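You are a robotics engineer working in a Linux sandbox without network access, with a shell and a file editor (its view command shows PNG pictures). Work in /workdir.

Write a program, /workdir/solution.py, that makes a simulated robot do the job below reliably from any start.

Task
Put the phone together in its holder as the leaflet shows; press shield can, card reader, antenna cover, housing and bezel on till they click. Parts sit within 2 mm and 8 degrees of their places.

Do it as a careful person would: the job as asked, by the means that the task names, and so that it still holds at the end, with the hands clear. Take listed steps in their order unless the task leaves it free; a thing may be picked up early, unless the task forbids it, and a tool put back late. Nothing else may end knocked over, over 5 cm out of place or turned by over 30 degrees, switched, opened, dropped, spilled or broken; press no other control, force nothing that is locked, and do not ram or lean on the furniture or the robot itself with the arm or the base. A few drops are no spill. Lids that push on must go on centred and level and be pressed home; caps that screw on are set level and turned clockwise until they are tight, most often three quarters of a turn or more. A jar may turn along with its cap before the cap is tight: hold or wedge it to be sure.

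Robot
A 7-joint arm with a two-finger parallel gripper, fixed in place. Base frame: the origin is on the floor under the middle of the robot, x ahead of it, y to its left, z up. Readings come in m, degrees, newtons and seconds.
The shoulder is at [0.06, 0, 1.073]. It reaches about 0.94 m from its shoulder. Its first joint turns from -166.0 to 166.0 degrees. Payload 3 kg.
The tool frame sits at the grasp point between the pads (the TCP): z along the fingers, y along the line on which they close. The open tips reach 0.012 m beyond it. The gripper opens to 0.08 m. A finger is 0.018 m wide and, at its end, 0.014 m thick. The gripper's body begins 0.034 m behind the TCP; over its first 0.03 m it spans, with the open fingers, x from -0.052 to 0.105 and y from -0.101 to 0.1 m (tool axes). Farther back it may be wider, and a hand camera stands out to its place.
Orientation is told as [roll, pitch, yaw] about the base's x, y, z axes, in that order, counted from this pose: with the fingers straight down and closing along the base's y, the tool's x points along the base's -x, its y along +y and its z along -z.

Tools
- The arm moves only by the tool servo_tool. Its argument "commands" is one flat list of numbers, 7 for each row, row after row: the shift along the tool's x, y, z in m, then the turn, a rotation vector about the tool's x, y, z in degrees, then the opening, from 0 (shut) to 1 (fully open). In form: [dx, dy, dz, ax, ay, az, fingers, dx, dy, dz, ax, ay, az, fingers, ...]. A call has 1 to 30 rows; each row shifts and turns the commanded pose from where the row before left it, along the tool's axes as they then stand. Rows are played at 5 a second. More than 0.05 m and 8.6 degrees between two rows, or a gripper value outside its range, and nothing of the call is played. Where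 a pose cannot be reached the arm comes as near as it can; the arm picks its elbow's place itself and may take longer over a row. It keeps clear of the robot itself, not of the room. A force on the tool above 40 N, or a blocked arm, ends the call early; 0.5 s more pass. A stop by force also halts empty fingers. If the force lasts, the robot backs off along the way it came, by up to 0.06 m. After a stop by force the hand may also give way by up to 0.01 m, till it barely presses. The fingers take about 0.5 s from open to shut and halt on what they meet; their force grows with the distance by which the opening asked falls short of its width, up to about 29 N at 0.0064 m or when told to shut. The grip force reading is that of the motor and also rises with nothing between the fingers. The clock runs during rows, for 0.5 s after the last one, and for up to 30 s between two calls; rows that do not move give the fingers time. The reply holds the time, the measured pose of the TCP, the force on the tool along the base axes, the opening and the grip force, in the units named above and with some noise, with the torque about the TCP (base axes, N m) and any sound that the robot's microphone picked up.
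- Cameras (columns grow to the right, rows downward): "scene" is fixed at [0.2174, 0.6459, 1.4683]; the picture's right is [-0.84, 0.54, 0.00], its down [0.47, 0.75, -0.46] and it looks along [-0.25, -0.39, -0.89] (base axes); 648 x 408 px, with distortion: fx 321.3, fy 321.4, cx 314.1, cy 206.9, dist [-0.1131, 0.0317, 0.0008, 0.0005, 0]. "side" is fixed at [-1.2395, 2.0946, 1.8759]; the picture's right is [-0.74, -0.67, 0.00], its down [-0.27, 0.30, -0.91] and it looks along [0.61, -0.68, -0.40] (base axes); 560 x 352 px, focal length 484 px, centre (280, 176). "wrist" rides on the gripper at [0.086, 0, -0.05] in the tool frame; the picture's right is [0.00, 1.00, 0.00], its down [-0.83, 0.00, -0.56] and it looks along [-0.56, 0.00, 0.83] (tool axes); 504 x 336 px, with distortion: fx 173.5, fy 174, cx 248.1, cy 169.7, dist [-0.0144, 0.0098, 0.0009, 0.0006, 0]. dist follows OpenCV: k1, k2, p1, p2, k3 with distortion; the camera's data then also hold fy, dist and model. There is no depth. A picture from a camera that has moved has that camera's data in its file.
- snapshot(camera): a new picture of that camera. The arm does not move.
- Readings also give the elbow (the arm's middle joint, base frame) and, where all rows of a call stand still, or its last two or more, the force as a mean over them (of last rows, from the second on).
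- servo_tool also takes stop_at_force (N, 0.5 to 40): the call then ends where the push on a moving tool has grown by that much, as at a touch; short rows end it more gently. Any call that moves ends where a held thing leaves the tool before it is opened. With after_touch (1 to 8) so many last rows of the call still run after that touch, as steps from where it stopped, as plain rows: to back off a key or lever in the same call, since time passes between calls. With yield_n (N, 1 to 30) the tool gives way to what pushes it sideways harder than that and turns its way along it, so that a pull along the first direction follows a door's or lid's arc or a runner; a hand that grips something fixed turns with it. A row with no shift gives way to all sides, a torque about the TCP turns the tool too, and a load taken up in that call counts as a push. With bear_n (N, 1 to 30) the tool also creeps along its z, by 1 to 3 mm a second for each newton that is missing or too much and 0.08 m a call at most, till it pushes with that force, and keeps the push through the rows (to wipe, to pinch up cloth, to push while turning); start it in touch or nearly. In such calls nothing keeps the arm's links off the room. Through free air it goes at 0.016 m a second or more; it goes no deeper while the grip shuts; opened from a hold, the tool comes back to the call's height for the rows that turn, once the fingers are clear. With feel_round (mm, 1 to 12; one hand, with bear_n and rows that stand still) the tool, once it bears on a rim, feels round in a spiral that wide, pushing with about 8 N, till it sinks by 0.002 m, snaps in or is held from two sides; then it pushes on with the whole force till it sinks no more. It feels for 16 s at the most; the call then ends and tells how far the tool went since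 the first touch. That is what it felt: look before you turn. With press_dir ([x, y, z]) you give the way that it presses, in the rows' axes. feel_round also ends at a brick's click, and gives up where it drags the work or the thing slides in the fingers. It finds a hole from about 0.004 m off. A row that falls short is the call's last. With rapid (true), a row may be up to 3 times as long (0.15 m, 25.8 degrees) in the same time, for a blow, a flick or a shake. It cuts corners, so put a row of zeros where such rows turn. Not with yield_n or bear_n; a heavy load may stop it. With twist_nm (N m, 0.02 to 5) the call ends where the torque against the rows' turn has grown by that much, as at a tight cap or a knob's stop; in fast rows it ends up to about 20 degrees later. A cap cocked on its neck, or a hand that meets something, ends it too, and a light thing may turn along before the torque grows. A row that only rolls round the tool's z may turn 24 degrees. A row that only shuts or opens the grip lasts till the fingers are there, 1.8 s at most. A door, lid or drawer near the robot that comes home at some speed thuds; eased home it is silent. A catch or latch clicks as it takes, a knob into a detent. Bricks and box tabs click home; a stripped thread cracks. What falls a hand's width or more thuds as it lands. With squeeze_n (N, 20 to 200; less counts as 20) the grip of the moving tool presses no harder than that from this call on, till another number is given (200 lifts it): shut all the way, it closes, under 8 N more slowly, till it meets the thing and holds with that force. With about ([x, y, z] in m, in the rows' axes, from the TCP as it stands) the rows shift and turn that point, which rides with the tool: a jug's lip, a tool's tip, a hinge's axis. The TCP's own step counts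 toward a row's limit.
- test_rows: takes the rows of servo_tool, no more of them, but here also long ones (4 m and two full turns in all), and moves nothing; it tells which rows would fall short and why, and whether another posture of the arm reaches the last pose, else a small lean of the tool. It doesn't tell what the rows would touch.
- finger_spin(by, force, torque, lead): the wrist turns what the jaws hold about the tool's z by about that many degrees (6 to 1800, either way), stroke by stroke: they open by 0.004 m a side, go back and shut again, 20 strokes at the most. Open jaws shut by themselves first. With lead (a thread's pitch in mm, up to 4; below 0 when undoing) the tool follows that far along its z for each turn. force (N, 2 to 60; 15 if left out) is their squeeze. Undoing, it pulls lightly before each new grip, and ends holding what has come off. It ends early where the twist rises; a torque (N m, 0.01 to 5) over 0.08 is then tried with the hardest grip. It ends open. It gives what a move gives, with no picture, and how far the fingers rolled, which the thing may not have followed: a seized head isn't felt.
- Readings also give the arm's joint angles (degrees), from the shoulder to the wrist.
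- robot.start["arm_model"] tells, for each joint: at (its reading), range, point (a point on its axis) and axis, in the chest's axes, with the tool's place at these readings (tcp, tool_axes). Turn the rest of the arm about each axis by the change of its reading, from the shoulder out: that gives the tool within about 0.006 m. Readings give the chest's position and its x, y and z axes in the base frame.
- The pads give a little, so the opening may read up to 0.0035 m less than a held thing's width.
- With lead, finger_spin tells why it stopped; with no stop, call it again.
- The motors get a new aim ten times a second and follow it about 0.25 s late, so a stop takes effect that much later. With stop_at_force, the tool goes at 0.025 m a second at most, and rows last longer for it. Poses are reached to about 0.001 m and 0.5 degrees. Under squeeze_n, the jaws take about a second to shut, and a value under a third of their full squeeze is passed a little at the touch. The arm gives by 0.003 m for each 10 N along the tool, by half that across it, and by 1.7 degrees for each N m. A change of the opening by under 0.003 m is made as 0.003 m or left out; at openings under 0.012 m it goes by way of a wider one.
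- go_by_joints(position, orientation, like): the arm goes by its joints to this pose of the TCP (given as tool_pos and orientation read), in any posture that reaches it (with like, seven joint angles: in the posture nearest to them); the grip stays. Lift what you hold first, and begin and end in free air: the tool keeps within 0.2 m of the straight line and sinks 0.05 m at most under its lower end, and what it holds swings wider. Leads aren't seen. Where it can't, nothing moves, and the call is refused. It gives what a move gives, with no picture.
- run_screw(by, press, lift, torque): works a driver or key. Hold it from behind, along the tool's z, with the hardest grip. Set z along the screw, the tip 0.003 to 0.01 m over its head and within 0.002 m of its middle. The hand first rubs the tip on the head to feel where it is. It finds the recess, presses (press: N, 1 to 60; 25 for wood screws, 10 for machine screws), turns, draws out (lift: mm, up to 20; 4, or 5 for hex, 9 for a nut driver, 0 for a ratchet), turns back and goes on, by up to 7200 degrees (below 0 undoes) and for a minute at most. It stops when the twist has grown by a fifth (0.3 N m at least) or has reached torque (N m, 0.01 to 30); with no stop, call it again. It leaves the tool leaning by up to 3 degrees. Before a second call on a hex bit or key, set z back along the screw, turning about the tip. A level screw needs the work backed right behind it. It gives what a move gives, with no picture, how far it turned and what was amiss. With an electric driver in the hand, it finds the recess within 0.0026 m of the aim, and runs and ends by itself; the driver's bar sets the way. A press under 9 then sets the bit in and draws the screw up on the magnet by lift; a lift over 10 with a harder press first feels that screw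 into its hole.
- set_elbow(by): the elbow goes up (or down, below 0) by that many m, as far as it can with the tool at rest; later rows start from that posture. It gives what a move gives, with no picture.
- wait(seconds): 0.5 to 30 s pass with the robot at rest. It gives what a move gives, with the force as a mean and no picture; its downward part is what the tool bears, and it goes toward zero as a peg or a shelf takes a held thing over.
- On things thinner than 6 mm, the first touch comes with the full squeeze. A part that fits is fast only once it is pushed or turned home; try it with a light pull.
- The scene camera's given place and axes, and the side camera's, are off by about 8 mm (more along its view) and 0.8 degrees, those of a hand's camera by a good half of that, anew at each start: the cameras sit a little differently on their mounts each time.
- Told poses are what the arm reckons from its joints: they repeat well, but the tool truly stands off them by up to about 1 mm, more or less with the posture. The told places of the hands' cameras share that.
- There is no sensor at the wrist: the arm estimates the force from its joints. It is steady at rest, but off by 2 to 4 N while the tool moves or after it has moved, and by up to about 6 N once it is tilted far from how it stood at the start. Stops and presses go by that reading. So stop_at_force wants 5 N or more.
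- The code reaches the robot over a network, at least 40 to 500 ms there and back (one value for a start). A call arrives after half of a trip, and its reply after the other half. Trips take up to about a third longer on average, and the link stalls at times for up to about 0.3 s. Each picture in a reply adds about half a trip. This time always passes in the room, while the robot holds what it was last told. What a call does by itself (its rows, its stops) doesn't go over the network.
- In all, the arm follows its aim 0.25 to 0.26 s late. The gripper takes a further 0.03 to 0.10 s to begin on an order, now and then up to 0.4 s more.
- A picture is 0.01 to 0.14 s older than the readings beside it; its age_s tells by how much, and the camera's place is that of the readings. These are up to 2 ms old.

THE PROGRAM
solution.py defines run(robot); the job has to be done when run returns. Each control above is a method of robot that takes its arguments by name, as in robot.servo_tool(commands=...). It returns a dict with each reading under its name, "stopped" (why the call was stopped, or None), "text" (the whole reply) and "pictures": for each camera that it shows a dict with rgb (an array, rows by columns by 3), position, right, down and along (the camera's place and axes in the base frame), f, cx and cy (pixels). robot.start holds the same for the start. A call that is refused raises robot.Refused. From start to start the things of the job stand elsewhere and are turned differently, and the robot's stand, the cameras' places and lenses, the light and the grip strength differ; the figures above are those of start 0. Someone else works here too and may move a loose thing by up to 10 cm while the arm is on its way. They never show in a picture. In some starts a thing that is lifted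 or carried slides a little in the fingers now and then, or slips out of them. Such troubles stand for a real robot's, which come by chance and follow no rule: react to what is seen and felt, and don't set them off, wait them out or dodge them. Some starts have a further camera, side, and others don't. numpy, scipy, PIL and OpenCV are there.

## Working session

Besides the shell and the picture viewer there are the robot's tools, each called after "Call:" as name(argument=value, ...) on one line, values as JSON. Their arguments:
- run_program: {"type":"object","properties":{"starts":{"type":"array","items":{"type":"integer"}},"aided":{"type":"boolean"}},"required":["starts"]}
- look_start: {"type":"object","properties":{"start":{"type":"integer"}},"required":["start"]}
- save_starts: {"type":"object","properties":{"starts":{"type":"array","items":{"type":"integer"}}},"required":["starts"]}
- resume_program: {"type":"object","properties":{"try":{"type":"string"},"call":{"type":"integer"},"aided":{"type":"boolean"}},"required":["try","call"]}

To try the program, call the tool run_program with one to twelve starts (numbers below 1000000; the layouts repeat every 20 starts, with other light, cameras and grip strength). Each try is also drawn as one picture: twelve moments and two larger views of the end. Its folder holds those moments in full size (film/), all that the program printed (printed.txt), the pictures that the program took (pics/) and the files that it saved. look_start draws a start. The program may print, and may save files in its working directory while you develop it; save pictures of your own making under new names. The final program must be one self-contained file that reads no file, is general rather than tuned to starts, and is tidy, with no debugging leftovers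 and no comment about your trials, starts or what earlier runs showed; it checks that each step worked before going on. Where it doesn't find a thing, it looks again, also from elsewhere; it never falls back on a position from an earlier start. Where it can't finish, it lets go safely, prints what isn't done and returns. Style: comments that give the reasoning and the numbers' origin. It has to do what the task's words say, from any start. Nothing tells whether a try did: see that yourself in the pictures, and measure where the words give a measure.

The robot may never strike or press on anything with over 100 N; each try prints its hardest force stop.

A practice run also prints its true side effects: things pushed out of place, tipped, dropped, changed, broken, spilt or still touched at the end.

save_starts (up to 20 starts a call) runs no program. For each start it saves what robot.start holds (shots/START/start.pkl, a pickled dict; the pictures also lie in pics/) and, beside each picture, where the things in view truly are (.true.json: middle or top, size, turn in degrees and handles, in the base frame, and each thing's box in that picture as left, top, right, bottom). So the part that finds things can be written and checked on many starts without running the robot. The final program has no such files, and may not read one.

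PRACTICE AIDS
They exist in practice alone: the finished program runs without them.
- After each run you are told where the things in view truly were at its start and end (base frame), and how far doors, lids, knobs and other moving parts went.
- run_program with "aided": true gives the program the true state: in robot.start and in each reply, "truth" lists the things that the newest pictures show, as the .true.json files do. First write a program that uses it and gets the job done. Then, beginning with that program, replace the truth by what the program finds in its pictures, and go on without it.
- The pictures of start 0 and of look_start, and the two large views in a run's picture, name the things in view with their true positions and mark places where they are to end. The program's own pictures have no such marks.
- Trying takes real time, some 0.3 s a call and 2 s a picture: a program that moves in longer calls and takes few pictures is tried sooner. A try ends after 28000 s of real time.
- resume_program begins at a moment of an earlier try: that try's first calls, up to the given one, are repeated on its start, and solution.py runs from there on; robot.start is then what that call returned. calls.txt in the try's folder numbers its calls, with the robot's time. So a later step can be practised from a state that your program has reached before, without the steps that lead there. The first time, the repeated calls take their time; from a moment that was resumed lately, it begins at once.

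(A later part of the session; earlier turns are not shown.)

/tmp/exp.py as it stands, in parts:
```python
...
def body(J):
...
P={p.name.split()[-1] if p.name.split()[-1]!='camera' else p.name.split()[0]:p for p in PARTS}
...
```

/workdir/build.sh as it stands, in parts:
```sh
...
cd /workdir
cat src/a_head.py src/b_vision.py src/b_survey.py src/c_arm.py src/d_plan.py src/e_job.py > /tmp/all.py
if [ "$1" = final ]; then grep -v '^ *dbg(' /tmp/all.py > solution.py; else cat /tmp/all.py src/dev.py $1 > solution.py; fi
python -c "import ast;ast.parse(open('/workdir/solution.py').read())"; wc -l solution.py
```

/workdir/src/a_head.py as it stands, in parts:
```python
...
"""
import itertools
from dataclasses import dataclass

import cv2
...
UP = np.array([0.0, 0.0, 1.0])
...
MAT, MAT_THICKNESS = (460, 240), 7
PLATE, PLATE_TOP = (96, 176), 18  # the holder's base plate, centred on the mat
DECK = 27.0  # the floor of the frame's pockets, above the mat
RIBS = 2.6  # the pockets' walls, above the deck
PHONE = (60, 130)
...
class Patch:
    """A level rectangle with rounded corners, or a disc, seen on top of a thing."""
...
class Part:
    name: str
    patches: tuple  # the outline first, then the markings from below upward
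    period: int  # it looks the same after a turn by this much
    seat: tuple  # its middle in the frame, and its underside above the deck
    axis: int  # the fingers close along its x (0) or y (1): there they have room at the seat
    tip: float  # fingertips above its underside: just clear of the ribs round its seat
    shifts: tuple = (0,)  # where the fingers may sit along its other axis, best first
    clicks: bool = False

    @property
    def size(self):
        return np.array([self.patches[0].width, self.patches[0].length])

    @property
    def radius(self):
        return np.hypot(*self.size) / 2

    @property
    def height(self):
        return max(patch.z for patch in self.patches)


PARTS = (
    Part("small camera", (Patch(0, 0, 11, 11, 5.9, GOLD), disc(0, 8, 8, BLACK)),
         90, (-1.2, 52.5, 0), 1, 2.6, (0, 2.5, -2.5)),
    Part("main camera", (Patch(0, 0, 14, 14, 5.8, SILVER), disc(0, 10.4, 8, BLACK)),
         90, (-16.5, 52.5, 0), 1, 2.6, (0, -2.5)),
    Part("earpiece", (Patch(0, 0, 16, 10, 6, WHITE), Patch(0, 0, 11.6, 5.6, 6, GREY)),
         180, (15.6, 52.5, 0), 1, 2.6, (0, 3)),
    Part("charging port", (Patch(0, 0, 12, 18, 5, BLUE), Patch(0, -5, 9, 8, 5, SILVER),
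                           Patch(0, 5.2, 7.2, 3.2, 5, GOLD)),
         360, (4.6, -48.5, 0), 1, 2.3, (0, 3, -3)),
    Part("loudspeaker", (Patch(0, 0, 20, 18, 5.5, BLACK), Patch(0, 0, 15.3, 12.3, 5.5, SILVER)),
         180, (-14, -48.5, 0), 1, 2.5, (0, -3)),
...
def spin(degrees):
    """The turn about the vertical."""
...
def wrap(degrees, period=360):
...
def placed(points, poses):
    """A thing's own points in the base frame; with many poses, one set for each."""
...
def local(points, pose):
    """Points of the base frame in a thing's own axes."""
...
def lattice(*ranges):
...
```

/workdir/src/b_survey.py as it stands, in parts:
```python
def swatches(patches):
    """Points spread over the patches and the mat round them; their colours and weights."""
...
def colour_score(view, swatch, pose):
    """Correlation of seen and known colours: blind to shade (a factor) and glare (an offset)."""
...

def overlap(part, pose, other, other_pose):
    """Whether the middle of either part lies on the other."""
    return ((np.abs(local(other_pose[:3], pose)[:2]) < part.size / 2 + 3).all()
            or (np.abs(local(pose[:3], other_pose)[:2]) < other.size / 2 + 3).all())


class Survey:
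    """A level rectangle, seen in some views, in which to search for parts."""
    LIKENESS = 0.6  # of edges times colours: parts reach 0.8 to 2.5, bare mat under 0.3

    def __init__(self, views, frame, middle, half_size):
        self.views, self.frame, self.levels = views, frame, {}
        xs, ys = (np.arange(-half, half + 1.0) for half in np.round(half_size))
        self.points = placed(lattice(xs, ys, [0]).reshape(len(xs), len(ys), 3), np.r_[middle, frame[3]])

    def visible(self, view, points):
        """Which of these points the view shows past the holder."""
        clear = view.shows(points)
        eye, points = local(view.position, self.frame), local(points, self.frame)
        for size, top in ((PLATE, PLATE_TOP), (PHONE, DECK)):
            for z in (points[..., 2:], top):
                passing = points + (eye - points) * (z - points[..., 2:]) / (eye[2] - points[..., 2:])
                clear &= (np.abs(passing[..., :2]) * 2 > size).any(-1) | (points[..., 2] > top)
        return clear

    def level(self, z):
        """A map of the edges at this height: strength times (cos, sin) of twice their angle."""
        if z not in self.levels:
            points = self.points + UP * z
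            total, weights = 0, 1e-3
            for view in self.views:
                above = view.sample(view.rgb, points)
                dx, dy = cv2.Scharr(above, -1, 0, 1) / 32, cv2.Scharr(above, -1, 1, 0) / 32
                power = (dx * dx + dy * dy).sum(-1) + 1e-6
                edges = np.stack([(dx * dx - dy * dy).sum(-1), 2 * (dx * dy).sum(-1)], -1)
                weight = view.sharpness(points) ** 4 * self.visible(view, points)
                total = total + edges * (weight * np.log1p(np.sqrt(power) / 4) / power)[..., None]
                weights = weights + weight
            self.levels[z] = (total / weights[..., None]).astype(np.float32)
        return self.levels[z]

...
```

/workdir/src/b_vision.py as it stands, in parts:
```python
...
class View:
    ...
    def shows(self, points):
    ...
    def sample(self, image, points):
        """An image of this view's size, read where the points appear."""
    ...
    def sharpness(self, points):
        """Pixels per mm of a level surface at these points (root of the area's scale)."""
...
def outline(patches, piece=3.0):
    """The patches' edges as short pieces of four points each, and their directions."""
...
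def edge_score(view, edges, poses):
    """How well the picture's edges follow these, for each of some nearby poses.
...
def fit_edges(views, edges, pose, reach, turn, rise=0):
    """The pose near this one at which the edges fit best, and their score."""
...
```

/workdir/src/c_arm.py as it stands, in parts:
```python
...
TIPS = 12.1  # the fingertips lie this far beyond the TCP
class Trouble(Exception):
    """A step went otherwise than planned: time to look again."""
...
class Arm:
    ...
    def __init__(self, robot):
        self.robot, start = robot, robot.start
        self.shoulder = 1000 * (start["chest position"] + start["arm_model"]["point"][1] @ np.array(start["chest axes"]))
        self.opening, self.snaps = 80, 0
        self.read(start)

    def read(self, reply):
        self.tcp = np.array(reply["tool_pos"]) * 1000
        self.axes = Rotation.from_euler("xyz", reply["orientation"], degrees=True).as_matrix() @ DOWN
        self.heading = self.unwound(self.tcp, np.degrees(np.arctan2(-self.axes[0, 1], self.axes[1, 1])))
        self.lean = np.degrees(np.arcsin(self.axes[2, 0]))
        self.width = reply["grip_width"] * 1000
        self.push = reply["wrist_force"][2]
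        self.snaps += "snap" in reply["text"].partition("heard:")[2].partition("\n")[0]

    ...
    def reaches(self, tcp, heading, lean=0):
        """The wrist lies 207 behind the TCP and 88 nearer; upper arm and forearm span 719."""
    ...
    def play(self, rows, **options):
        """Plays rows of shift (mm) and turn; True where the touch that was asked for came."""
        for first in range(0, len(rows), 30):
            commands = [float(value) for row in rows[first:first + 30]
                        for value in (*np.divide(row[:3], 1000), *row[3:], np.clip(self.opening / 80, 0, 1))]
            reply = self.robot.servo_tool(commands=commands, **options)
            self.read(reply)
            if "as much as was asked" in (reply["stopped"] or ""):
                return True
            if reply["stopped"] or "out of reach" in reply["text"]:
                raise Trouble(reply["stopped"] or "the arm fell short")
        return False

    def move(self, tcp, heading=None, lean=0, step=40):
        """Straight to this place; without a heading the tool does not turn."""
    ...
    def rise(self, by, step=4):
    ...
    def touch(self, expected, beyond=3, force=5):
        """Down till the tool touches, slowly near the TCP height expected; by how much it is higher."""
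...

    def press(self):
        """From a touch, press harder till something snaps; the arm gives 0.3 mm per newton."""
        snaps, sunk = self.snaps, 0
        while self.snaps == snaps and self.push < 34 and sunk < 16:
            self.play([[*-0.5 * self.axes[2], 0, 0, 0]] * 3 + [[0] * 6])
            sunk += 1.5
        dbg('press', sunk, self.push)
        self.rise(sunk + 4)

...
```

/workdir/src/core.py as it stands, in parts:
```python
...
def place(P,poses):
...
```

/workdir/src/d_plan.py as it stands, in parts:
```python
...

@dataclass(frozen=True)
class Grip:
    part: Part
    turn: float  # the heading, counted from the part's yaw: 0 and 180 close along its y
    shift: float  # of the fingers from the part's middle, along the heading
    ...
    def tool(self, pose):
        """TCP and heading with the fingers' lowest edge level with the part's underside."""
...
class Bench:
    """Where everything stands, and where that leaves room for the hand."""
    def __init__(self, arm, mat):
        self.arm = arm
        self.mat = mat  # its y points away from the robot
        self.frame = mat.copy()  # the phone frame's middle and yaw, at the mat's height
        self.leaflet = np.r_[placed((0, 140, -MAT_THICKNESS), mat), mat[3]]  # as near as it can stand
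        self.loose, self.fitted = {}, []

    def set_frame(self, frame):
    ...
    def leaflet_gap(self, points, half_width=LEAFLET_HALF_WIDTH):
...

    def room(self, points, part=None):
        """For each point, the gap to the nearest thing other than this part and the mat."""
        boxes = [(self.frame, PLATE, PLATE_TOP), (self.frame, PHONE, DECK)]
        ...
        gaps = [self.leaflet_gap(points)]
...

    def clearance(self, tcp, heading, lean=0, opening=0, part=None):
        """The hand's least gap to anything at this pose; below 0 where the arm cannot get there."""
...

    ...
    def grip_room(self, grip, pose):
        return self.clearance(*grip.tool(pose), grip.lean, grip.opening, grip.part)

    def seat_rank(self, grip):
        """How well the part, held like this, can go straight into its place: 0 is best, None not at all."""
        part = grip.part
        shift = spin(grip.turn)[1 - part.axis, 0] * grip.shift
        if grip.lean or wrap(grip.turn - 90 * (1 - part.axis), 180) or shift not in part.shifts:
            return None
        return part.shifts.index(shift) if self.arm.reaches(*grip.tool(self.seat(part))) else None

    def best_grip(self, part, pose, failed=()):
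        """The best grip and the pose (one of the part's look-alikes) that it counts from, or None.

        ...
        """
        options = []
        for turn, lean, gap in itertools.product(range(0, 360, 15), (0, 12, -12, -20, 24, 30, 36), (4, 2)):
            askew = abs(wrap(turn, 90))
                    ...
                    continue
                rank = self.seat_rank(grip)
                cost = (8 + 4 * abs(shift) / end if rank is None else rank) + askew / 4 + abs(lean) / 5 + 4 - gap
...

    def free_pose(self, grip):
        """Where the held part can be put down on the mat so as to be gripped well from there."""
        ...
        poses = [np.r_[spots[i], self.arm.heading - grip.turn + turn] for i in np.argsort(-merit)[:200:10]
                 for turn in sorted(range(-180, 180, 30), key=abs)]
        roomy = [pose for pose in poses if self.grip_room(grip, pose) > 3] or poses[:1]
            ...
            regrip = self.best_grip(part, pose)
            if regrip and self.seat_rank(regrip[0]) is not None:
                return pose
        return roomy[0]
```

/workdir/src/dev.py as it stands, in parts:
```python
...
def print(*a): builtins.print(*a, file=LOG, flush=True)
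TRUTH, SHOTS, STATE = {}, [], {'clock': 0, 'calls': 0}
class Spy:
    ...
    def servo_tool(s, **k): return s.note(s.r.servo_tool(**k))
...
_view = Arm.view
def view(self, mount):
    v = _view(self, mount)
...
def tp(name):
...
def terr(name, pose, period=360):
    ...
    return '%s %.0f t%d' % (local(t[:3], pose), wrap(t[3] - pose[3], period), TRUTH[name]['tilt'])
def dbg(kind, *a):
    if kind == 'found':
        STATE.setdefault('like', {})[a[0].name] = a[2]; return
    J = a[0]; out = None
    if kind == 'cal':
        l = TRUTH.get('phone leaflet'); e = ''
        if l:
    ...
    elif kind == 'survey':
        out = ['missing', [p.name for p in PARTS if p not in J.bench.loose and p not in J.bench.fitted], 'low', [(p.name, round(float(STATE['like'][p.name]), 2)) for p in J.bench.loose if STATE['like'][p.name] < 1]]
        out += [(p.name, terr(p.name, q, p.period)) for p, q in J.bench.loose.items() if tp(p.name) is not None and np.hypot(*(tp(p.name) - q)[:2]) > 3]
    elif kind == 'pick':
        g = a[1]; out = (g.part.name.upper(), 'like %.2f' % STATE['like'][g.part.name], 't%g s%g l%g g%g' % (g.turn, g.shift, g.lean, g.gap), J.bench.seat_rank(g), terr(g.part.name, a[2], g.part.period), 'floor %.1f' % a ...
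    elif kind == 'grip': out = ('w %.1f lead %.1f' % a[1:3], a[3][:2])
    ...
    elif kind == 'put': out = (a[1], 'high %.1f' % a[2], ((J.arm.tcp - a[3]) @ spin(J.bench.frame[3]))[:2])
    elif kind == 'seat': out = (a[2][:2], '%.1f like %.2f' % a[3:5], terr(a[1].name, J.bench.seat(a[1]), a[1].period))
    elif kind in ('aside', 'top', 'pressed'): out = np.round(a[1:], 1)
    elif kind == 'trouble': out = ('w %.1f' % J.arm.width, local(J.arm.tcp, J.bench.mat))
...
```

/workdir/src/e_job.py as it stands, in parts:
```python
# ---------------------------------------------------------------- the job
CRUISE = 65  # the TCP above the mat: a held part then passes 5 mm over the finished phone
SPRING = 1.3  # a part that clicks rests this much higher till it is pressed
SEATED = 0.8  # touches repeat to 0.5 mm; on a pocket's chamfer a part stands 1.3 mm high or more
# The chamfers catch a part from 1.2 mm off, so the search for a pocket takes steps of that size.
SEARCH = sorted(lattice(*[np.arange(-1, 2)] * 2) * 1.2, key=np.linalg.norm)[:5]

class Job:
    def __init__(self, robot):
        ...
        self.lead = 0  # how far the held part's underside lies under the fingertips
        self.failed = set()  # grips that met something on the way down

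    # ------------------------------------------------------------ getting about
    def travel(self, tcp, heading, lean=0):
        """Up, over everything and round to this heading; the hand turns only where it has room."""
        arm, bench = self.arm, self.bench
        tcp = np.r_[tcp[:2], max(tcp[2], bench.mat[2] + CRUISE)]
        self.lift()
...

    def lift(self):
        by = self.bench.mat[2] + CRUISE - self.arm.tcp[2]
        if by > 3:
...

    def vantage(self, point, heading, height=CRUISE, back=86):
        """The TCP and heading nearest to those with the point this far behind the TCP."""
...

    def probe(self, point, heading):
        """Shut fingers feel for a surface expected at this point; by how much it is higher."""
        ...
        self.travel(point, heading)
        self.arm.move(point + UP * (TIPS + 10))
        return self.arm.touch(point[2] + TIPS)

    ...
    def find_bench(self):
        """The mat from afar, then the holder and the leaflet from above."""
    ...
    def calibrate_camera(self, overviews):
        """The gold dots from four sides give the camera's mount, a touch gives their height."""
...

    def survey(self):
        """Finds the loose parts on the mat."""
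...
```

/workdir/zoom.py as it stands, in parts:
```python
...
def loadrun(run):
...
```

```bash
cd /workdir; cp -r src src_old; python - <<'E'
def sub(f,*pairs):
    s=open(f).read()
    for a,b in pairs:
        assert s.count(a)==1,(f,a,s.count(a))
        s=s.replace(a,b)
    open(f,'w').write(s)
sub('src/a_head.py',
('''DECK = 27.0  #''','''STOPS, STOPS_TOP = ((77, 72), (32, 146)), 25  # the blocks round the frame, as two crossed boxes
DECK = 27.0  #'''),
('''    seat: tuple  # its middle in the frame, and its underside above the deck
''','''    seat: tuple  # its middle in the frame and its underside above the deck; None while overturned
'''),
('''        return max(patch.z for patch in self.patches)
''','''        return max(patch.z for patch in self.patches)

    @property
    def overturned(self):
        """How it looks upside down and on its long side: plain, since only its top is marked.

        To turn it, the fingers close along x and hold it 3 mm from one end of y, which
        should be about 18 long: enough to hang below the fingertips, and no more.
        """
        body, (short, long) = self.patches[0], sorted(self.size)
        flat = (short, long) if long < 20 else (long, short)
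        return tuple(Part(self.name, (Patch(0, 0, *face, body.colour, body.radius),), 180, None, 0, 0, (face[1] / 2 - 3,))
                     for face in ((*flat, self.height), (long, body.z, short)))
'''))
s=open('src/b_survey.py').read()
s=s[:s.index('def overlap')]+'''def overlap(part, pose, other, other_pose):
    """Whether the middle of either part lies within the other, seen from above."""
    return ((np.abs(local(other_pose[:3], pose)[:2]) < part.size / 2 + 3).all()
            or (np.abs(local(pose[:3], other_pose)[:2]) < other.size / 2 + 3).all())


class Survey:
    """A stretch of the bench, seen in some views, in which to search for parts."""
    LIKENESS = 0.6  # of edges times colours: parts reach 0.8 to 2.5, bare mat under 0.3

    def __init__(self, views, bench, middle, half_size, markings=0):
        self.views, self.bench, self.maps = views, bench, {}
        self.markings = markings  # the edge score that a part's markings must reach
        xs, ys = (np.arange(-half, half + 1.0) for half in np.round(half_size))
        self.points = placed(lattice(xs, ys, [0]).reshape(len(xs), len(ys), 3), (*middle[:2], 0, bench.frame[3]))

    def visible(self, view, points):
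        """Which of these points the view shows past the holder."""
        clear = view.shows(points)
        eye, points = local(view.position, self.bench.frame), local(points, self.bench.frame)
        for size, top in ((PLATE, PLATE_TOP), (PHONE, DECK)):
            for z in (points[..., 2:], top):
                passing = points + (eye - points) * (z - points[..., 2:]) / (eye[2] - points[..., 2:])
                clear &= (np.abs(passing[..., :2]) * 2 > size).any(-1) | (points[..., 2] > top)
        return clear

    def edge_map(self, z):
        """The edges at this height: strength times (cos, sin) of twice their angle."""
        if z not in self.maps:
            points = self.points + UP * z
            total, weights = 0, 1e-3
            for view in self.views:
                above = view.sample(view.rgb, points)
                dx, dy = cv2.Scharr(above, -1, 0, 1) / 32, cv2.Scharr(above, -1, 1, 0) / 32
                power = (dx * dx + dy * dy).sum(-1) + 1e-6
                edges = np.stack([(dx * dx - dy * dy).sum(-1), 2 * (dx * dy).sum(-1)], -1)
                weight = view.sharpness(points) ** 4 * self.visible(view, points)
                total = total + edges * (weight * np.log1p(np.sqrt(power) / 4) / power)[..., None]
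                weights = weights + weight
            self.maps[z] = (total / weights[..., None]).astype(np.float32)
        return self.maps[z]

    def peaks(self, part, floor, allowed, cell):
        """The four allowed poses on this floor where the part's edges match best, on a grid of cells."""
        points, directions = (a.reshape(-1, 3) for a in outline(part.patches))
        edges = self.edge_map(2 * round((floor + np.median(points[:, 2])) / 2))
        edges = cv2.blur(edges, (2 * cell - 1,) * 2)[::cell, ::cell]
        best, yaws = np.zeros((2, *edges.shape[:2]), np.float32)
        radius = int(part.radius / cell) + 2
        edges = np.pad(edges, ((radius,) * 2, (radius,) * 2, (0, 0)))
        # The step moves the far corner by 1.4 cells.
        for yaw in np.linspace(0, part.period, int(part.period * radius / 80), endpoint=False):
            angle = 2 * (np.arctan2(directions[:, 1], directions[:, 0]) + np.radians(yaw + 90))
            cells = np.round(points @ spin(yaw).T / cell).astype(int) + radius
            kernel = np.zeros((2 * radius + 1, 2 * radius + 1, 2), np.float32)
            np.add.at(kernel, (cells[:, 0], cells[:, 1]), np.c_[np.cos(angle), np.sin(angle)] / len(points))
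            match = cv2.matchTemplate(edges, kernel, cv2.TM_CCORR) * allowed[::cell, ::cell]
            yaws[match > best] = yaw
            best = np.maximum(best, match)
        for _ in range(4):
            i, j = np.unravel_index(best.argmax(), best.shape)
            if best[i, j] > 0:
                yield np.r_[self.points[i * cell, j * cell, :2], floor, self.bench.frame[3] + yaws[i, j]]
            cv2.circle(best, (int(j), int(i)), 6 // cell, 0, -1)

    def judge(self, part, pose, reach):
        """The part's best pose near this one, and how much it looks like the part there."""
        edges, swatch = outline(part.patches), swatches(part.patches)
        share = [self.visible(view, placed(edges[0], pose)).mean() ** 4 * view.sharpness(pose[:3]) for view in self.views]
        views = [self.views[i] for i in np.argsort(share)[::-1][:3] if share[i] > 0.6 * max(share)]
        if not views:
            return pose, 0
        # Edges alone hardly tell a part from itself turned round, so the colours have a say.
        turns = range(0, part.period, 90 if np.ptp(part.size) < 5 else 180)
        fits = [fit_edges(views, edges, pose + (0, 0, 0, turn), reach, np.degrees(reach / part.radius)) for turn in turns]
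        pose, likeness = max(((pose, sharp * np.mean([colour_score(view, swatch, pose) for view in views]))
                              for pose, sharp in fits), key=lambda fit: fit[1])
        dbg('marks', part, part.seat and edge_score(views[0], outline(part.patches[1:]), pose[None])[0])
        if part.seat and edge_score(views[0], outline(part.patches[1:]), pose[None]) < self.markings:
            return pose, 0
        return pose, likeness

    def find(self, parts, anywhere=False, decoys=()):
        """Enters those of these parts that show, on the mat or anywhere, among the bench's loose ones.

        The best likenesses are dealt first, and no place twice.
        """
        bench, step = self.bench, MAT_THICKNESS / 2
        levels = np.round((bench.ground(self.points) - bench.mat[2]) / step)
        guesses = []
        for level, part in itertools.product(np.unique(levels) if anywhere else [0], parts):
            allowed = cv2.dilate(np.float32(levels == level), np.ones((5, 5)))
            cell = 1 if part.radius < 25 else 2
            guesses += [(part, *self.judge(part, pose, 1.2 * cell))
                        for pose in self.peaks(part, bench.mat[2] + level * step, allowed, cell)]
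        for part, pose, likeness in sorted(guesses, key=lambda guess: -guess[2]):
            taken = any(overlap(part, pose, other, where) and abs(pose[2] - where[2]) < 3 for other, where in bench.loose.values())
            refuted = any(np.linalg.norm(pose[:2] - decoy[:2]) < 4 for decoy in decoys)
            if likeness > self.LIKENESS and part.name not in bench.loose and not taken and not refuted:
                bench.loose[part.name] = part, pose
                dbg('found', part, pose, likeness)


'''
open('src/b_survey.py','w').write(s)

s=open('src/c_arm.py').read()
a=s.index('    def press(self)'); b=s.index('    def view(self')
s=s[:a]+'''    def rub(self):
        """From a touch, drag what lies under the fingers round in a spiral of up to 2.5 mm."""
        angles = np.radians(np.arange(0, 721, 30))
        spiral = np.c_[np.cos(angles), np.sin(angles), np.zeros((len(angles), 4))] * angles[:, None] / 5
        self.play([*np.diff(spiral, axis=0)])
        self.move(self.tcp + UP * 6 - self.axes @ spiral[-1, :3])

    def press(self):
        """From a touch, press ever harder till something snaps or the arm's own 40 N stop is met.

        Arm and work give about 0.5 mm per newton, and a snap can trip that stop too.
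        """
        sunk = 0
        with suppress(Trouble):
            while not self.snapped and sunk < 24:
                sunk += 1.5
                self.play([[*-0.5 * self.axes[2], 0, 0, 0]] * 3 + [[0] * 6])
        dbg('press', sunk, self.push, self.snapped)
        self.rise(sunk + 4)

'''+s[b:]
open('src/c_arm.py','w').write(s)
sub('src/c_arm.py',('self.opening, self.snaps = 80, 0','self.opening, self.snapped = 80, False'),
('self.snaps += "snap"','self.snapped |= "snap"'),
('''            reply = self.robot.servo_tool(commands=commands, **options)
''','''            try:
                reply = self.robot.servo_tool(commands=commands, **options)
            except self.robot.Refused as refusal:
                raise Trouble(refusal) from refusal
'''))
sub('src/a_head.py',('import itertools\n','import itertools\nfrom contextlib import suppress\n'))

s=open('src/d_plan.py').read()
a=s.index('    def room(self'); b=s.index('    def clearance(self')
s=s[:a]+'''    def on_mat(self, pose):
        return pose[2] == self.mat[2]

    def boxes(self, but=None):
        """What stands on the mat, but for the named part: pose, size and height of each."""
        return ([(self.frame, PLATE, PLATE_TOP), (self.frame, PHONE, DECK)]
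                + [(self.frame, size, STOPS_TOP) for size in STOPS]
                + [(self.seat(part), part.size, part.patches[0].z) for part in self.fitted]
                + [(pose, part.size, part.height) for part, pose in self.loose.values() if part.name != but])

    def ground(self, points):
        """The height at which a part would rest at these places."""
        return np.max([np.where((np.abs(local(points, pose)[..., :2]) * 2 < size).all(-1),
                                pose[2] + height, self.mat[2] - MAT_THICKNESS)
                       for pose, size, height in self.boxes() + [(self.mat, MAT, 0)]], 0)

    def room(self, points, part):
        """For each point, the gap to the nearest thing other than this part."""
        boxes = self.boxes(part.name)
        if points[:, 2].min() < self.mat[2] - 0.1:  # down at the table, the mat is in the way too
            boxes.append((self.mat, MAT, 0))
        gaps = [self.leaflet_gap(points)]
        for pose, size, height in boxes:
            own = local(points, pose)
            beyond = np.c_[np.abs(own[:, :2]) - np.divide(size, 2), own[:, 2] - height]
            gaps.append(np.linalg.norm(np.maximum(beyond, 0), axis=1) + np.minimum(beyond.max(1), 0))
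        return np.min(gaps, 0)

'''+s[b:]
open('src/d_plan.py','w').write(s)
sub('src/d_plan.py',
('''        self.loose, self.fitted = {}, []
''','''        self.loose = {}  # by name: the part, the way up that it lies, and its pose
        self.fitted = []
'''),
('def clearance(self, tcp, heading, lean=0, opening=0, part=None):','def clearance(self, tcp, heading, lean, opening, part):'),
('''        return self.clearance(*grip.tool(pose), grip.lean, grip.opening, grip.part)

    def seat_rank(self, grip):
        """How well the part, held like this, can go straight into its place: 0 is best, None not at all."""
        part = grip.part
        shift = spin(grip.turn)[1 - part.axis, 0] * grip.shift
        if grip.lean or wrap(grip.turn - 90 * (1 - part.axis), 180) or shift not in part.shifts:
            return None
        return part.shifts.index(shift) if self.arm.reaches(*grip.tool(self.seat(part))) else None
''','''        """The hand's least gap to anything else, with the fingers open and on the part."""
        tcp, heading = grip.tool(pose)
        if not self.on_mat(pose):  # there the fingers may stand on whatever leaves them 2.5 mm to hold
            tcp = tcp + UP * (grip.part.height - 1.5)
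        room = self.clearance(tcp, heading, grip.lean, grip.opening, grip.part)
        return min(room, self.clearance(tcp, heading, grip.lean, grip.span, grip.part)) if room > 1 else room

    def rank(self, grip, pose):
        """How well the grip suits what comes next, a turn over or the seat: low is good, None not at all."""
        part = grip.part
        if not self.on_mat(pose) or wrap(grip.turn - 90 * (1 - part.axis), 180):
            return None
        if not part.seat:  # so low that it outweighs the cost of the lean
            return -10 if (grip.lean, grip.shift) == (HOOK_LEAN, *part.shifts) else None
        shift = round(spin(grip.turn)[1 - part.axis, 0]) * grip.shift
        if grip.lean or shift not in part.shifts or not self.arm.reaches(*grip.tool(self.seat(part))):
            return None
        return part.shifts.index(shift)
'''),
('(0, 12, -12, -20, 24, 30, 36)','(0, 12, -12, -20, 24, 30, HOOK_LEAN)'),
('rank = self.seat_rank(grip)','rank = self.rank(grip, pose)'),
('self.seat_rank(regrip[0]) is not None','self.rank(*regrip) is not None'),
('''

@dataclass(frozen=True)
class Grip:''','''HOOK_LEAN = 36  # the steepest lean: the gripper's body is then 12 mm above the mat


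@dataclass(frozen=True)
class Grip:'''))
s=open('src/d_plan.py').read()
s+='''
    def hook_path(self, grip):
        """TCPs and a heading that draw a part, hanging aslant from the fingers, over an end of the mat.

        The part is held at the fingers' forward corner, 7 mm ahead of the TCP. That corner goes
        in an arc about the part's free end, which the edge holds back 4 mm below the mat's top.
        """
        part = grip.part
        radius, angles = max(6, part.size[1] - part.height / 2 - 1), np.radians(np.arange(30, 151, 15))
        arc = np.c_[radius * np.cos(angles) - 7, 0 * angles,
                    TIPS + np.maximum(2, radius * np.sin(angles) - 4 - 0.6 * part.height)]
        arc = np.r_[[arc[0] + (6, 0, 0)], arc]  # a run-up, as the edge may be a little off
        edges = [np.r_[placed((end * MAT[0] / 2, y, 0), self.mat), self.mat[3] + 90 - 90 * end]
                 for end in (1, -1) for y in range(-90, 61, 15)]

        def merit(edge):
            room = min(self.clearance(tcp, edge[3], 0, grip.span, part) for tcp in placed(arc, edge))
            return min(room, 10) - np.linalg.norm(edge[:3] - self.arm.tcp) / 200

        edge = max(edges, key=merit)
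        return placed(arc, edge), edge[3]


'''
s=s.replace('return roomy[0]\n\n\n\n','return roomy[0]\n\n')
open('src/d_plan.py','w').write(s)

s=open('src/e_job.py').read()
s=s[:s.index('    def survey(self)')]+'''    # ------------------------------------------------------------ finding a part
    def survey(self, decoys):
        """Finds the loose parts: first those upright on the mat, then the rest, anywhere and any way up."""
        bench, xs = self.bench, (-180, -70, 70, 180)
        stations = ([(x, -130, 90, 90) for x in xs] + [(x, -30, 90, 90) for x in xs[::-1]]
                    + [(-15, -40, 0, CRUISE), (15, 40, 180, CRUISE)] + [(x, 130, 270, 90) for x in xs])
        dx, dy = next(self.survey_shifts)
        views = [self.look(placed((x + dx, y + dy, 0), bench.mat), bench.mat[3] + turn, height)
                 for x, y, turn, height in stations]
        survey = Survey(views, bench, bench.mat, np.divide(MAT, 2) + 90)
        parts = [part for part in PARTS if part not in bench.fitted]
        bench.loose = {}
        survey.find(parts, decoys=decoys)
        dbg('survey', self)
        survey.find([look for part in parts if part.name not in bench.loose for look in (part, *part.overturned)], True, decoys)
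        dbg('survey2', self)

    def close_up(self, part, pose, heading):
        """A survey of the place from as nearly above it, and as near this heading, as there is room for."""
        back = 86 - max(0, part.radius - 12)  # the picture ends 20 mm behind the spot under the camera
        turn = min(range(-180, 180, 30), key=lambda turn: self.vantage(pose, heading + turn, back=back)[2] + abs(turn) / 6)
        # From so near, markings score 1.5 or more, a plain underside 0.7 at most.
        return Survey([self.look(pose, heading + turn, back=back)], self.bench, pose, [part.radius + 20] * 2, markings=1)

    def inspect(self, part):
        """A close look at where the part was last seen, and at its neighbours; whether it is there."""
        bench = self.bench
        look, pose = bench.loose.pop(part.name)
        plan = bench.best_grip(look, pose, self.failed)
        # Seen from the heading of the grip, what is left of the camera's errors cancels.
        heading = plan[0].tool(plan[1])[1] if plan else self.arm.heading
        for turn in (0, 90):
            survey = self.close_up(part, pose, heading + turn)
            for name, (other, was) in bench.loose.items():
                if np.linalg.norm(was[:2] - pose[:2]) < part.radius + other.radius + 30:
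                    now, likeness = survey.judge(other, was, 2.5)
                    bench.loose[name] = other, now if likeness > 1 else was
            survey.find([part], not bench.on_mat(pose))
            if part.name in bench.loose:
                break
        else:
            survey.find(part.overturned, True)
        dbg('inspect', self, part)
        return part.name in bench.loose and self.feel(part)

    def feel(self, part):
        """Plain rectangles are common and heights off the mat unsure: a touch must bear such sightings out."""
        bench = self.bench
        look, pose = bench.loose.pop(part.name)
        if not (look.seat and bench.on_mat(pose)):
            ground = bench.ground(pose[:3])
            top = pose[2] + look.height + self.probe(pose[:3] + UP * look.height, self.arm.heading, 10)
            dbg('feel', self, top - ground, look.height)
            if top - ground < part.height - 1.2:
                return False
            if not bench.on_mat(pose) or top - look.height > pose[2] + 1.5:
                pose[2] = top - look.height
        bench.loose[part.name] = look, pose
        return True

    def locate(self, part):
        """The part, the way up that it lies, and its pose."""
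        loose, decoys = self.bench.loose, []
        if part.name in loose and self.inspect(part):
            return loose[part.name]
        for _ in range(3):
            self.survey(decoys)
            if part.name in loose:
                decoys.append(loose[part.name][1])
                if self.inspect(part):
                    return loose[part.name]
        raise Trouble("it is nowhere to be seen")

    # ------------------------------------------------------------ handling a part
    def pick(self, grip, pose):
        arm, part = self.arm, grip.part
        tcp, heading = grip.tool(pose)
        arm.opening = grip.opening
        self.travel(tcp, heading, grip.lean)
        arm.move(tcp + UP * (PLATE_TOP + 6), heading, grip.lean)
        arm.move(tcp + UP * (PLATE_TOP + 2), step=2)
        high = arm.touch(tcp[2])
        dbg('pick', self, grip, pose, high, tcp)
        del self.bench.loose[part.name]
        if high > min(part.height - 2, 2 if self.bench.on_mat(pose) else np.inf):
            self.failed.add(grip)
            raise Trouble("a finger met something beside it")
        floor = tcp[2] + max(high, -1.5)
        # Only a part bound for its seat has to stick out under the fingertips.
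        lead = 0.5 if self.bench.rank(grip, pose) is None else max(0.5, part.tip)
        # The joints lag by about 0.5 mm; a second step the same way makes up for the first one's lag.
        for above in (5, 2, 0):
            arm.move(np.r_[tcp[:2], floor + lead + above], step=4)
        arm.grip(0)
        dbg('grip', self, arm.width, arm.tcp[2] - floor, arm.tcp - tcp)
        if arm.width < EMPTY:
            raise Trouble("the fingers are empty")
        if arm.width > grip.span + 3:
            self.failed.add(grip)
            arm.grip(grip.opening)
            raise Trouble("the fingers caught something beside it")
        self.held, self.lead = grip, arm.tcp[2] - floor
        self.failed.clear()

    def release(self):
        """Takes the touch's load off first, or the fingers would sink and wedge as they open."""
        self.arm.rise(1.5)
        self.arm.grip(min(80, self.arm.width + 4.5))
        self.held, self.lead = None, 0
        self.lift()

    def put_aside(self):
        grip = self.held
        self.lift()
        pose = self.bench.free_pose(grip)
        tcp, heading = grip.tool(pose)
        self.travel(tcp, heading, grip.lean)
        self.arm.move(tcp + UP * (self.lead + 16))
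        high = self.arm.touch(tcp[2] + self.lead, beyond=self.lead + 3)
        dbg('aside', self, high)
        self.release()
        self.bench.loose[grip.part.name] = grip.part, pose

    def turn_over(self):
        """Held by one end in leaning fingers, the part hangs aslant once they are upright.

        Drawn over the mat's edge, it then swivels between the pads till it trails behind them.
        """
        arm, grip = self.arm, self.held
        length = grip.part.size[1]
        self.lead = length * np.sin(np.radians(HOOK_LEAN))
        path, heading = self.bench.hook_path(grip)
        self.travel(path[0], heading)
        arm.move(path[0] + UP * 8)
        for tcp in path:
            arm.move(tcp, step=2)
        self.held = Grip(grip.part, grip.turn, -length / 2 - 6, 0, grip.gap)
        dbg('turned', self)

    def insert(self):
        """Lowers the held part into its place, feeling round for it if need be; whether it went in."""
        arm, grip, part, width = self.arm, self.held, self.held.part, self.arm.width
        tcp, heading = grip.tool(self.bench.seat(part))
        tcp[2] += self.lead + SPRING * part.clicks
        self.travel(tcp, heading)
        dbg('hover', self, part)
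        # The pads give by up to 1 mm; any other width means that the part is askew or has slid.
        if abs(arm.width - width) > 0.6 or not -1.8 < arm.width - grip.span < 0.5:
            return False
        arm.move(tcp + UP * 12, heading)
        # A thin part is still on its way down when the fingertips land on the ribs.
        seated = SEATED if part.clicks else max(SEATED, RIBS + 0.5 - self.lead)
        for offset in SEARCH:
            arm.move(np.r_[tcp[:2] + spin(heading)[:2, :2] @ offset, max(arm.tcp[2] - 4, tcp[2] + 6)], step=2.5)
            high = arm.touch(tcp[2])
            dbg('put', self, offset, high, tcp)
            if seated < high < CHAMFER and not arm.snapped:
                # A firmer push makes the arm give sideways; the rest is done once the part is free.
                arm.rise(3)
                high = arm.touch(tcp[2], beyond=4, force=10)
                dbg('put', self, offset, high, tcp)
            if high < max(seated, CHAMFER) or arm.snapped:
                return True
            if high > RIBS + 2:  # it has tilted in the fingers
                return False
            arm.rise(7)
        return False

    def bring(self, part):
        """One go at taking the part to its place; False where it only got into a better position."""
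        bench = self.bench
        look, pose = self.locate(part)
        plan = bench.best_grip(look, pose, self.failed)
        if plan is None:
            self.make_room(part, pose)
            return False
        self.pick(*plan)
        if bench.rank(*plan) is not None:
            if not look.seat:
                self.turn_over()
            elif self.insert():
                self.release()
                return True
        self.put_aside()
        return False

    def make_room(self, part, pose):
        """Puts aside the nearest neighbour that can be gripped."""
        bench = self.bench
        self.failed.clear()
        gaps = {other: np.linalg.norm(bench.loose[other.name][1][:2] - pose[:2]) - other.radius - part.radius
                for other in PARTS if other != part and other.name in bench.loose}
        for other in sorted(gaps, key=gaps.get):
            plan = gaps[other] < 25 and bench.best_grip(*self.locate(other))
            if plan:
                self.pick(*plan)
                self.put_aside()
                return
        raise Trouble("the fingers have no room beside it")

    # ------------------------------------------------------------ checking and pressing
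    def shows_in_place(self, part):
        """Whether the part shows upright within 3 mm and 8 degrees of its place, from one of two sides."""
        seat, heading = self.bench.seat(part), self.arm.heading
        for turn in (0, 90):
            pose, likeness = self.close_up(part, seat, heading + turn).judge(part, seat + (0, 0, SPRING * part.clicks, 0), 3)
            dbg('seat', self, part, local(pose[:3], seat), pose[3] - seat[3], likeness)
            if likeness > Survey.LIKENESS and abs(wrap(pose[3] - seat[3], part.period)) < 8:
                return True
        return False

    def secure(self, part):
        """Checks the part just put in, and presses it home if it is one that clicks; whether all is well.

        The pockets leave 0.5 mm of play, so a part at the right height is also in the right place.
        """
        arm, bench, heading = self.arm, self.bench, self.arm.heading
        if self.shows_in_place(part):
            # The fingers keep off the guides at the frame's sides, which are taller than some parts.
            x, y, z = part.seat
            top = placed((np.clip(x, -14.5, 14.5), y, DECK + z + part.height + SPRING * part.clicks), bench.frame)
            high = self.probe(top, heading)
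            dbg('top', self, high)
            if SEATED < high < RIBS + 1.5:
                arm.rub()
                high = arm.touch(top[2] + TIPS)
                dbg('rubbed', self, high)
            if not part.clicks and abs(high) < CHAMFER / 2:
                return True
            if part.clicks and abs(high) < CHAMFER:
                arm.press()
        if not arm.snapped:
            bench.loose[part.name] = part, bench.seat(part)
        return arm.snapped

    def fit(self, part):
        """Tries till the part is in; one that fell on its back may take six grips."""
        arm = self.arm
        arm.snapped, troubles = False, 0
        for _ in range(16):
            try:
                self.let_go()
                # What has clicked is home, and must not be pulled at again.
                if arm.snapped or (self.bring(part) and (arm.snapped or self.secure(part))):
                    self.bench.fitted.append(part)
                    return
            except Trouble as trouble:
                print(f"{part.name}: {trouble}")
                dbg('trouble', self, part)
                troubles += 1
                if troubles > 6:
                    break
        raise Trouble(f"the {part.name} would not go in")

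    def let_go(self):
        """Frees the hand after trouble: what it still holds goes on the mat, unless it has clicked in."""
        if self.held and self.arm.width > EMPTY:
            if self.arm.snapped:
                self.release()
            else:
                self.put_aside()
        self.held, self.lead = None, 0
        self.lift()

    def assemble(self):
        bench, uncovered = self.bench, []
        for part in PARTS:
            # A last look at the loose-lying parts that this one is going to hide.
            for other in [other for other in uncovered if overlap(part, bench.seat(part), other, bench.seat(other))]:
                uncovered.remove(other)
                if not self.shows_in_place(other):
                    bench.fitted.remove(other)
                    self.fit(other)
            self.fit(part)
            if not part.clicks:
                uncovered.append(part)

    def run(self):
        try:
            self.calibrate_camera(self.find_bench())
            self.assemble()
        except Trouble as trouble:
            fitted = self.bench.fitted if self.bench else []
            print(f"Stopped: {trouble}. Not fitted:", ", ".join(part.name for part in PARTS if part not in fitted))
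        if self.bench:
            with suppress(Trouble):
                self.let_go()
                self.arm.rise(60, 20)


def run(robot):
    Job(robot).run()
'''
open('src/e_job.py','w').write(s)
sub('src/e_job.py',
('''CRUISE = 65  # the TCP above the mat: a held part then passes 5 mm over the finished phone
''','''CRUISE = 63  # the TCP above the mat: the fingertips then pass 7 mm over the finished phone
EMPTY = 1.5  # empty fingers read 0, the thinnest part 3
'''),
('''SEATED = 0.8  # touches repeat to 0.5 mm; on a pocket's chamfer a part stands 1.3 mm high or more
''','''SEATED = 0.8  # touches repeat to 0.5 mm
CHAMFER = 2.1  # on a pocket's chamfer a part stands 1.3 mm to this high, on the ribs higher
'''),
('''        self.failed = set()  # grips that met something on the way down
''','''        self.failed = set()  # grips that met something else
        self.survey_shifts = itertools.cycle(((0, 0), (30, 25), (-30, -25)))  # each time from elsewhere
'''),
('max(tcp[2], bench.mat[2] + CRUISE)]','max(tcp[2], bench.mat[2] + CRUISE + self.lead)]'),
('by = self.bench.mat[2] + CRUISE - self.arm.tcp[2]','by = self.bench.mat[2] + CRUISE + self.lead - self.arm.tcp[2]'),
('''    def probe(self, point, heading):''','''    def probe(self, point, heading, doubt=3):'''),
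('''        self.arm.move(point + UP * (TIPS + 10))
        return self.arm.touch(point[2] + TIPS)''','''        self.arm.move(point + UP * (TIPS + doubt + 7))
        return self.arm.touch(point[2] + TIPS, beyond=doubt)'''),
('''        bench.loose = {}
        survey.find(parts''','''        bench.loose.clear()
        survey.find(parts'''))

sub('src/dev.py',
('''        STATE.setdefault('like', {})[a[0].name] = a[2]; return
''','''        STATE.setdefault('like', {})[a[0].name] = a[2]; return
    if kind == 'marks':
        STATE['marks'] = a[1]; return
'''),
('''        out = ['missing', [p.name for p in PARTS if p not in J.bench.loose and p not in J.bench.fitted], 'low', [(p.name, round(float(STATE['like'][p.name]), 2)) for p in J.bench.loose if STATE['like'][p.name] < 1]]
        out += [(p.name, terr(p.name, q, p.period)) for p, q in J.bench.loose.items() if tp(p.name) is not None and np.hypot(*(tp(p.name) - q)[:2]) > 3]
''','''        STATE['missing'] = [p.name for p in PARTS if p.name not in J.bench.loose and p not in J.bench.fitted]
        out = ['missing', STATE['missing'], 'low', [(n, round(float(STATE['like'][n]), 2)) for n in J.bench.loose if STATE['like'][n] < .8]]
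        out += [(p.name, terr(p.name, q, p.period)) for p, q in J.bench.loose.values() if tp(p.name) is not None and np.hypot(*(tp(p.name) - q)[:2]) > 3]
    elif kind == 'survey2':
        if not STATE['missing']: return
        out = [sight(J, n) for n in STATE['missing']]
    elif kind == 'inspect':
        p = J.bench.loose.get(a[1].name)
        if p and p[0].seat and J.bench.on_mat(p[1]): return
        out = [sight(J, a[1].name)]
    elif kind == 'turned': out = ('w %.1f' % J.arm.width,)
'''),
('def dbg(kind, *a):','''def sight(J, n):
    t = tp(n); true = '' if t is None else ' true at %s t%d' % (np.round(local(t[:3], J.bench.mat)), TRUTH[n]['tilt'])
    if n not in J.bench.loose: return n + ' NONE' + true
    p, q = J.bench.loose[n]
    return '%s %s %s like %.2f at %s' % (n, 'up' if p.seat else 'over', p.size, STATE['like'][n], np.round(local(q[:3], J.bench.mat))) + true
def dbg(kind, *a):'''),
('J.bench.seat_rank(g)','J.bench.rank(g, a[2])'),
("'%.1f like %.2f' % a[3:5],","'%.1f like %.2f' % a[3:5], 'm%.1f' % STATE['marks'],"),
("('aside', 'top', 'pressed')","('aside', 'top', 'rubbed', 'feel')"))
E
./build.sh; cat t8.py; grep -n 'rise' src/b_vision.py
```

```text
1305 solution.py
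import time,pickle,sys
exec(''.join(open(f'src/{f}.py').read() for f in('a_head','b_vision','b_survey','c_arm','d_plan')))
from data import load
np.set_printoptions(suppress=True,linewidth=200,precision=1)
class R: pass
for n in range(20):
    S,T=load(n); r=R(); r.start=pickle.load(open(f'shots/{n}/start.pkl','rb')); a=Arm(r)
    P=lambda t,z=747:np.array([t['centre'][0]*1000,t['centre'][1]*1000,z,t['yaw']])
    B=Bench(a,P(T['phone frame'])); l=T['phone leaflet']; B.leaflet=np.r_[(np.array(l['centre'])*1000-spin(l['yaw'])[:,1]*96.5)[:2],740,l['yaw']]
    B.loose={p:P(T[p.name]) for p in PARTS}; out=[]; t0=time.time()
    for p in PARTS:
        g=B.best_grip(p,B.loose[p])
        if g is None: out.append(p.name+' NONE')
        else:
            room=B.grip_room(*g); d=B.seat_rank(g[0]) is not None; a.tcp,a.heading=g[0].tool(g[1])
            if not d or room<3 or g[0].gap<4 or B.seat_rank(g[0]):
                s=f"{p.name[:7]} {'D' if d else 'A'} t{wrap(g[0].turn,90):g} s{g[0].shift:g} l{g[0].lean} g{g[0].gap} r{room:.1f}"
                if not d:
                    q=B.free_pose(g[0]); g2=B.best_grip(p,q); s+=f' >{B.grip_room(g[0],q):.0f},{B.seat_rank(g2[0])}'
                out.append(s)
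        del B.loose[p]; B.fitted.append(p)
    print(n,round(B.mat[3]+90-a.bearing(B.mat)),round(time.time()-t0,1),' | '.join(out))
135:def fit_edges(views, edges, pose, reach, turn, rise=0):
140:                 (reach, reach, rise, turn), (pixel, pixel, 2 * pixel, min(3, np.degrees(pixel / radius))))
```

```bash
cd /workdir; cat > sub.py <<'E'
def sub(f,*pairs):
    f='/workdir/src/'+f; s=open(f).read()
    for a,b in pairs:
        assert s.count(a)==1,(f,a,s.count(a))
        s=s.replace(a,b)
    open(f,'w').write(s)
E
python - <<'E'
from sub import sub
sub('a_head.py',('body.colour, body.radius),)','body.colour),)'))
sub('b_vision.py',('reach, turn, rise=0):','reach, turn):'),('(reach, reach, rise, turn), (pixel, pixel, 2 * pixel, min(','(reach, reach, 0, turn), (pixel, pixel, 1, min('))
sub('e_job.py',('high > min(part.height - 2, 2 if self.bench.on_mat(pose) else np.inf)','high > (2 if self.bench.on_mat(pose) else part.height - 2)'),
('''        bench = self.bench
        look, pose = bench.loose.pop(part.name)
        if not (look.seat and bench.on_mat(pose)):
            ground = bench.ground(pose[:3])
            top = pose[2] + look.height + self.probe(pose[:3] + UP * look.height, self.arm.heading, 10)
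            dbg('feel', self, top - ground, look.height)
            if top - ground < part.height - 1.2:
                return False
            if not bench.on_mat(pose) or top - look.height > pose[2] + 1.5:
                pose[2] = top - look.height
        bench.loose[part.name] = look, pose
''','''        bench = self.bench
        look, pose = bench.loose.pop(part.name)
        top = pose[:3] + UP * look.height
        headings = [heading for heading in self.arm.heading + TURNS if bench.clearance(top + UP * TIPS, heading, 0, 0, part) > 1]
        if headings and not (look.seat and bench.on_mat(pose)):
            high = self.probe(top, headings[0], 10)
            dbg('feel', self, high, top[2] + high - bench.ground(top))
            if top[2] + high < bench.ground(top) + part.height - 1.2:
                return False
            if high > 1.5 or not bench.on_mat(pose):
                pose[2] += high
        bench.loose[part.name] = look, pose
'''),
('turn = min(range(-180, 180, 30), key','turn = min(TURNS, key'))
sub('d_plan.py',('for turn in sorted(range(-180, 180, 30), key=abs)]','for turn in TURNS]'),
('HOOK_LEAN = 36','TURNS = np.array(sorted(range(-180, 180, 30), key=abs))  # all round, the least first\nHOOK_LEAN = 36'))
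sub('c_arm.py',('self.play([*np.diff(spiral, axis=0)])','self.play([[0, 0, 1, 0, 0, 0], *np.diff(spiral, axis=0)])'))
s=open('t8.py').read().replace("B.loose={p:P(T[p.name]) for p in PARTS}","B.loose={p.name:(p,P(T[p.name])) for p in PARTS}").replace('B.best_grip(p,B.loose[p])','B.best_grip(*B.loose[p.name])').replace('B.seat_rank(g[0])','B.rank(*g)').replace('B.seat_rank(g2[0])','B.rank(*g2)').replace('del B.loose[p]','del B.loose[p.name]').replace("if not d or room<3 or g[0].gap<4 or B.rank(*g):","if room<2.5:")
open('t8.py','w').write(s)
E
cat > t13.py <<'E'
"""t13.py RUN firstview count : offline survey on a run's pictures"""
import sys,time
from zoom import *
exec(''.join(open(f'src/{f}.py').read() for f in('b_survey','c_arm','d_plan')))
np.set_printoptions(suppress=True,linewidth=200,precision=1)
S,V,fr,leaf=loadrun(sys.argv[1]); a=int(sys.argv[2])-1; V=V[a:a+int(sys.argv[3])]; T=S[a+len(V)-1]['truth']
B=Bench(None,fr); B.fitted=list(PARTS[:int(sys.argv[4])]) if len(sys.argv)>4 else []; parts=[p for p in PARTS if p not in B.fitted]
L={}
def dbg(k,p,*a):
    if k=='found': L[p.name]=a[1]
t0=time.time(); U=Survey(V,B,fr,(320,210)); U.find(parts); miss=[p for p in parts if p.name not in B.loose]; t1=time.time()
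U.find([l for p in miss for l in (p,*p.overturned)],True); print('missing',[p.name for p in miss],round(t1-t0),round(time.time()-t1))
for p in parts:
    t=T[p.name]; c=np.array(t['centre'])*1000
    if p.name not in B.loose: print(p.name,'NONE',local(c,fr),t['tilt']); continue
    l,q=B.loose[p.name]
    if p in miss or np.hypot(*(c-q[:3])[:2])>2.5: print(p.name,l.size,l.height,local(q[:3],fr),round(L[p.name],2),'true',local(c,fr),t['tilt'])
E
export OMP_NUM_THREADS=1; (python t13.py 020_start3 11 12; python t13.py 020_start9 11 12; python t13.py 020_start10 106 12 9) > /tmp/a.txt 2>&1 & python t8.py | cut -c1-150; wait; cat /tmp/a.txt
```

```text
0 -18 1.3 
1 -27 0.8 
2 -21 1.5 
3 -10 2.4 
4 -6 1.3 earpiec D t0 s0 l0 g2 r1.9
5 -19 0.9 haptic  D t0 s-3.5 l0 g2 r2.4
6 -23 1.4 
7 -14 1.3 
8 -6 0.7 
9 -25 6.4 
10 -14 2.6 
11 -6 0.9 
12 -24 0.7 antenna D t0 s-5 l0 g2 r1.6
13 2 0.7 
14 -21 1.5 
15 -24 0.9 
16 -8 1.2 
17 -13 1.2 shield  D t0 s3 l0 g4 r1.9
18 -21 3.0 
19 -14 5.5 
missing ['small camera'] 26 47
small camera [11.   5.9] 11 [-91.3  85.    7. ] 1.15 true [95.9 36.   3.6] 0
missing ['earpiece'] 33 42
earpiece [16  6] 10 [ -4.  -63.7  24.5] 1.25 true [ -6.6 122.3   1.9] 53
missing [] 21 0
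```

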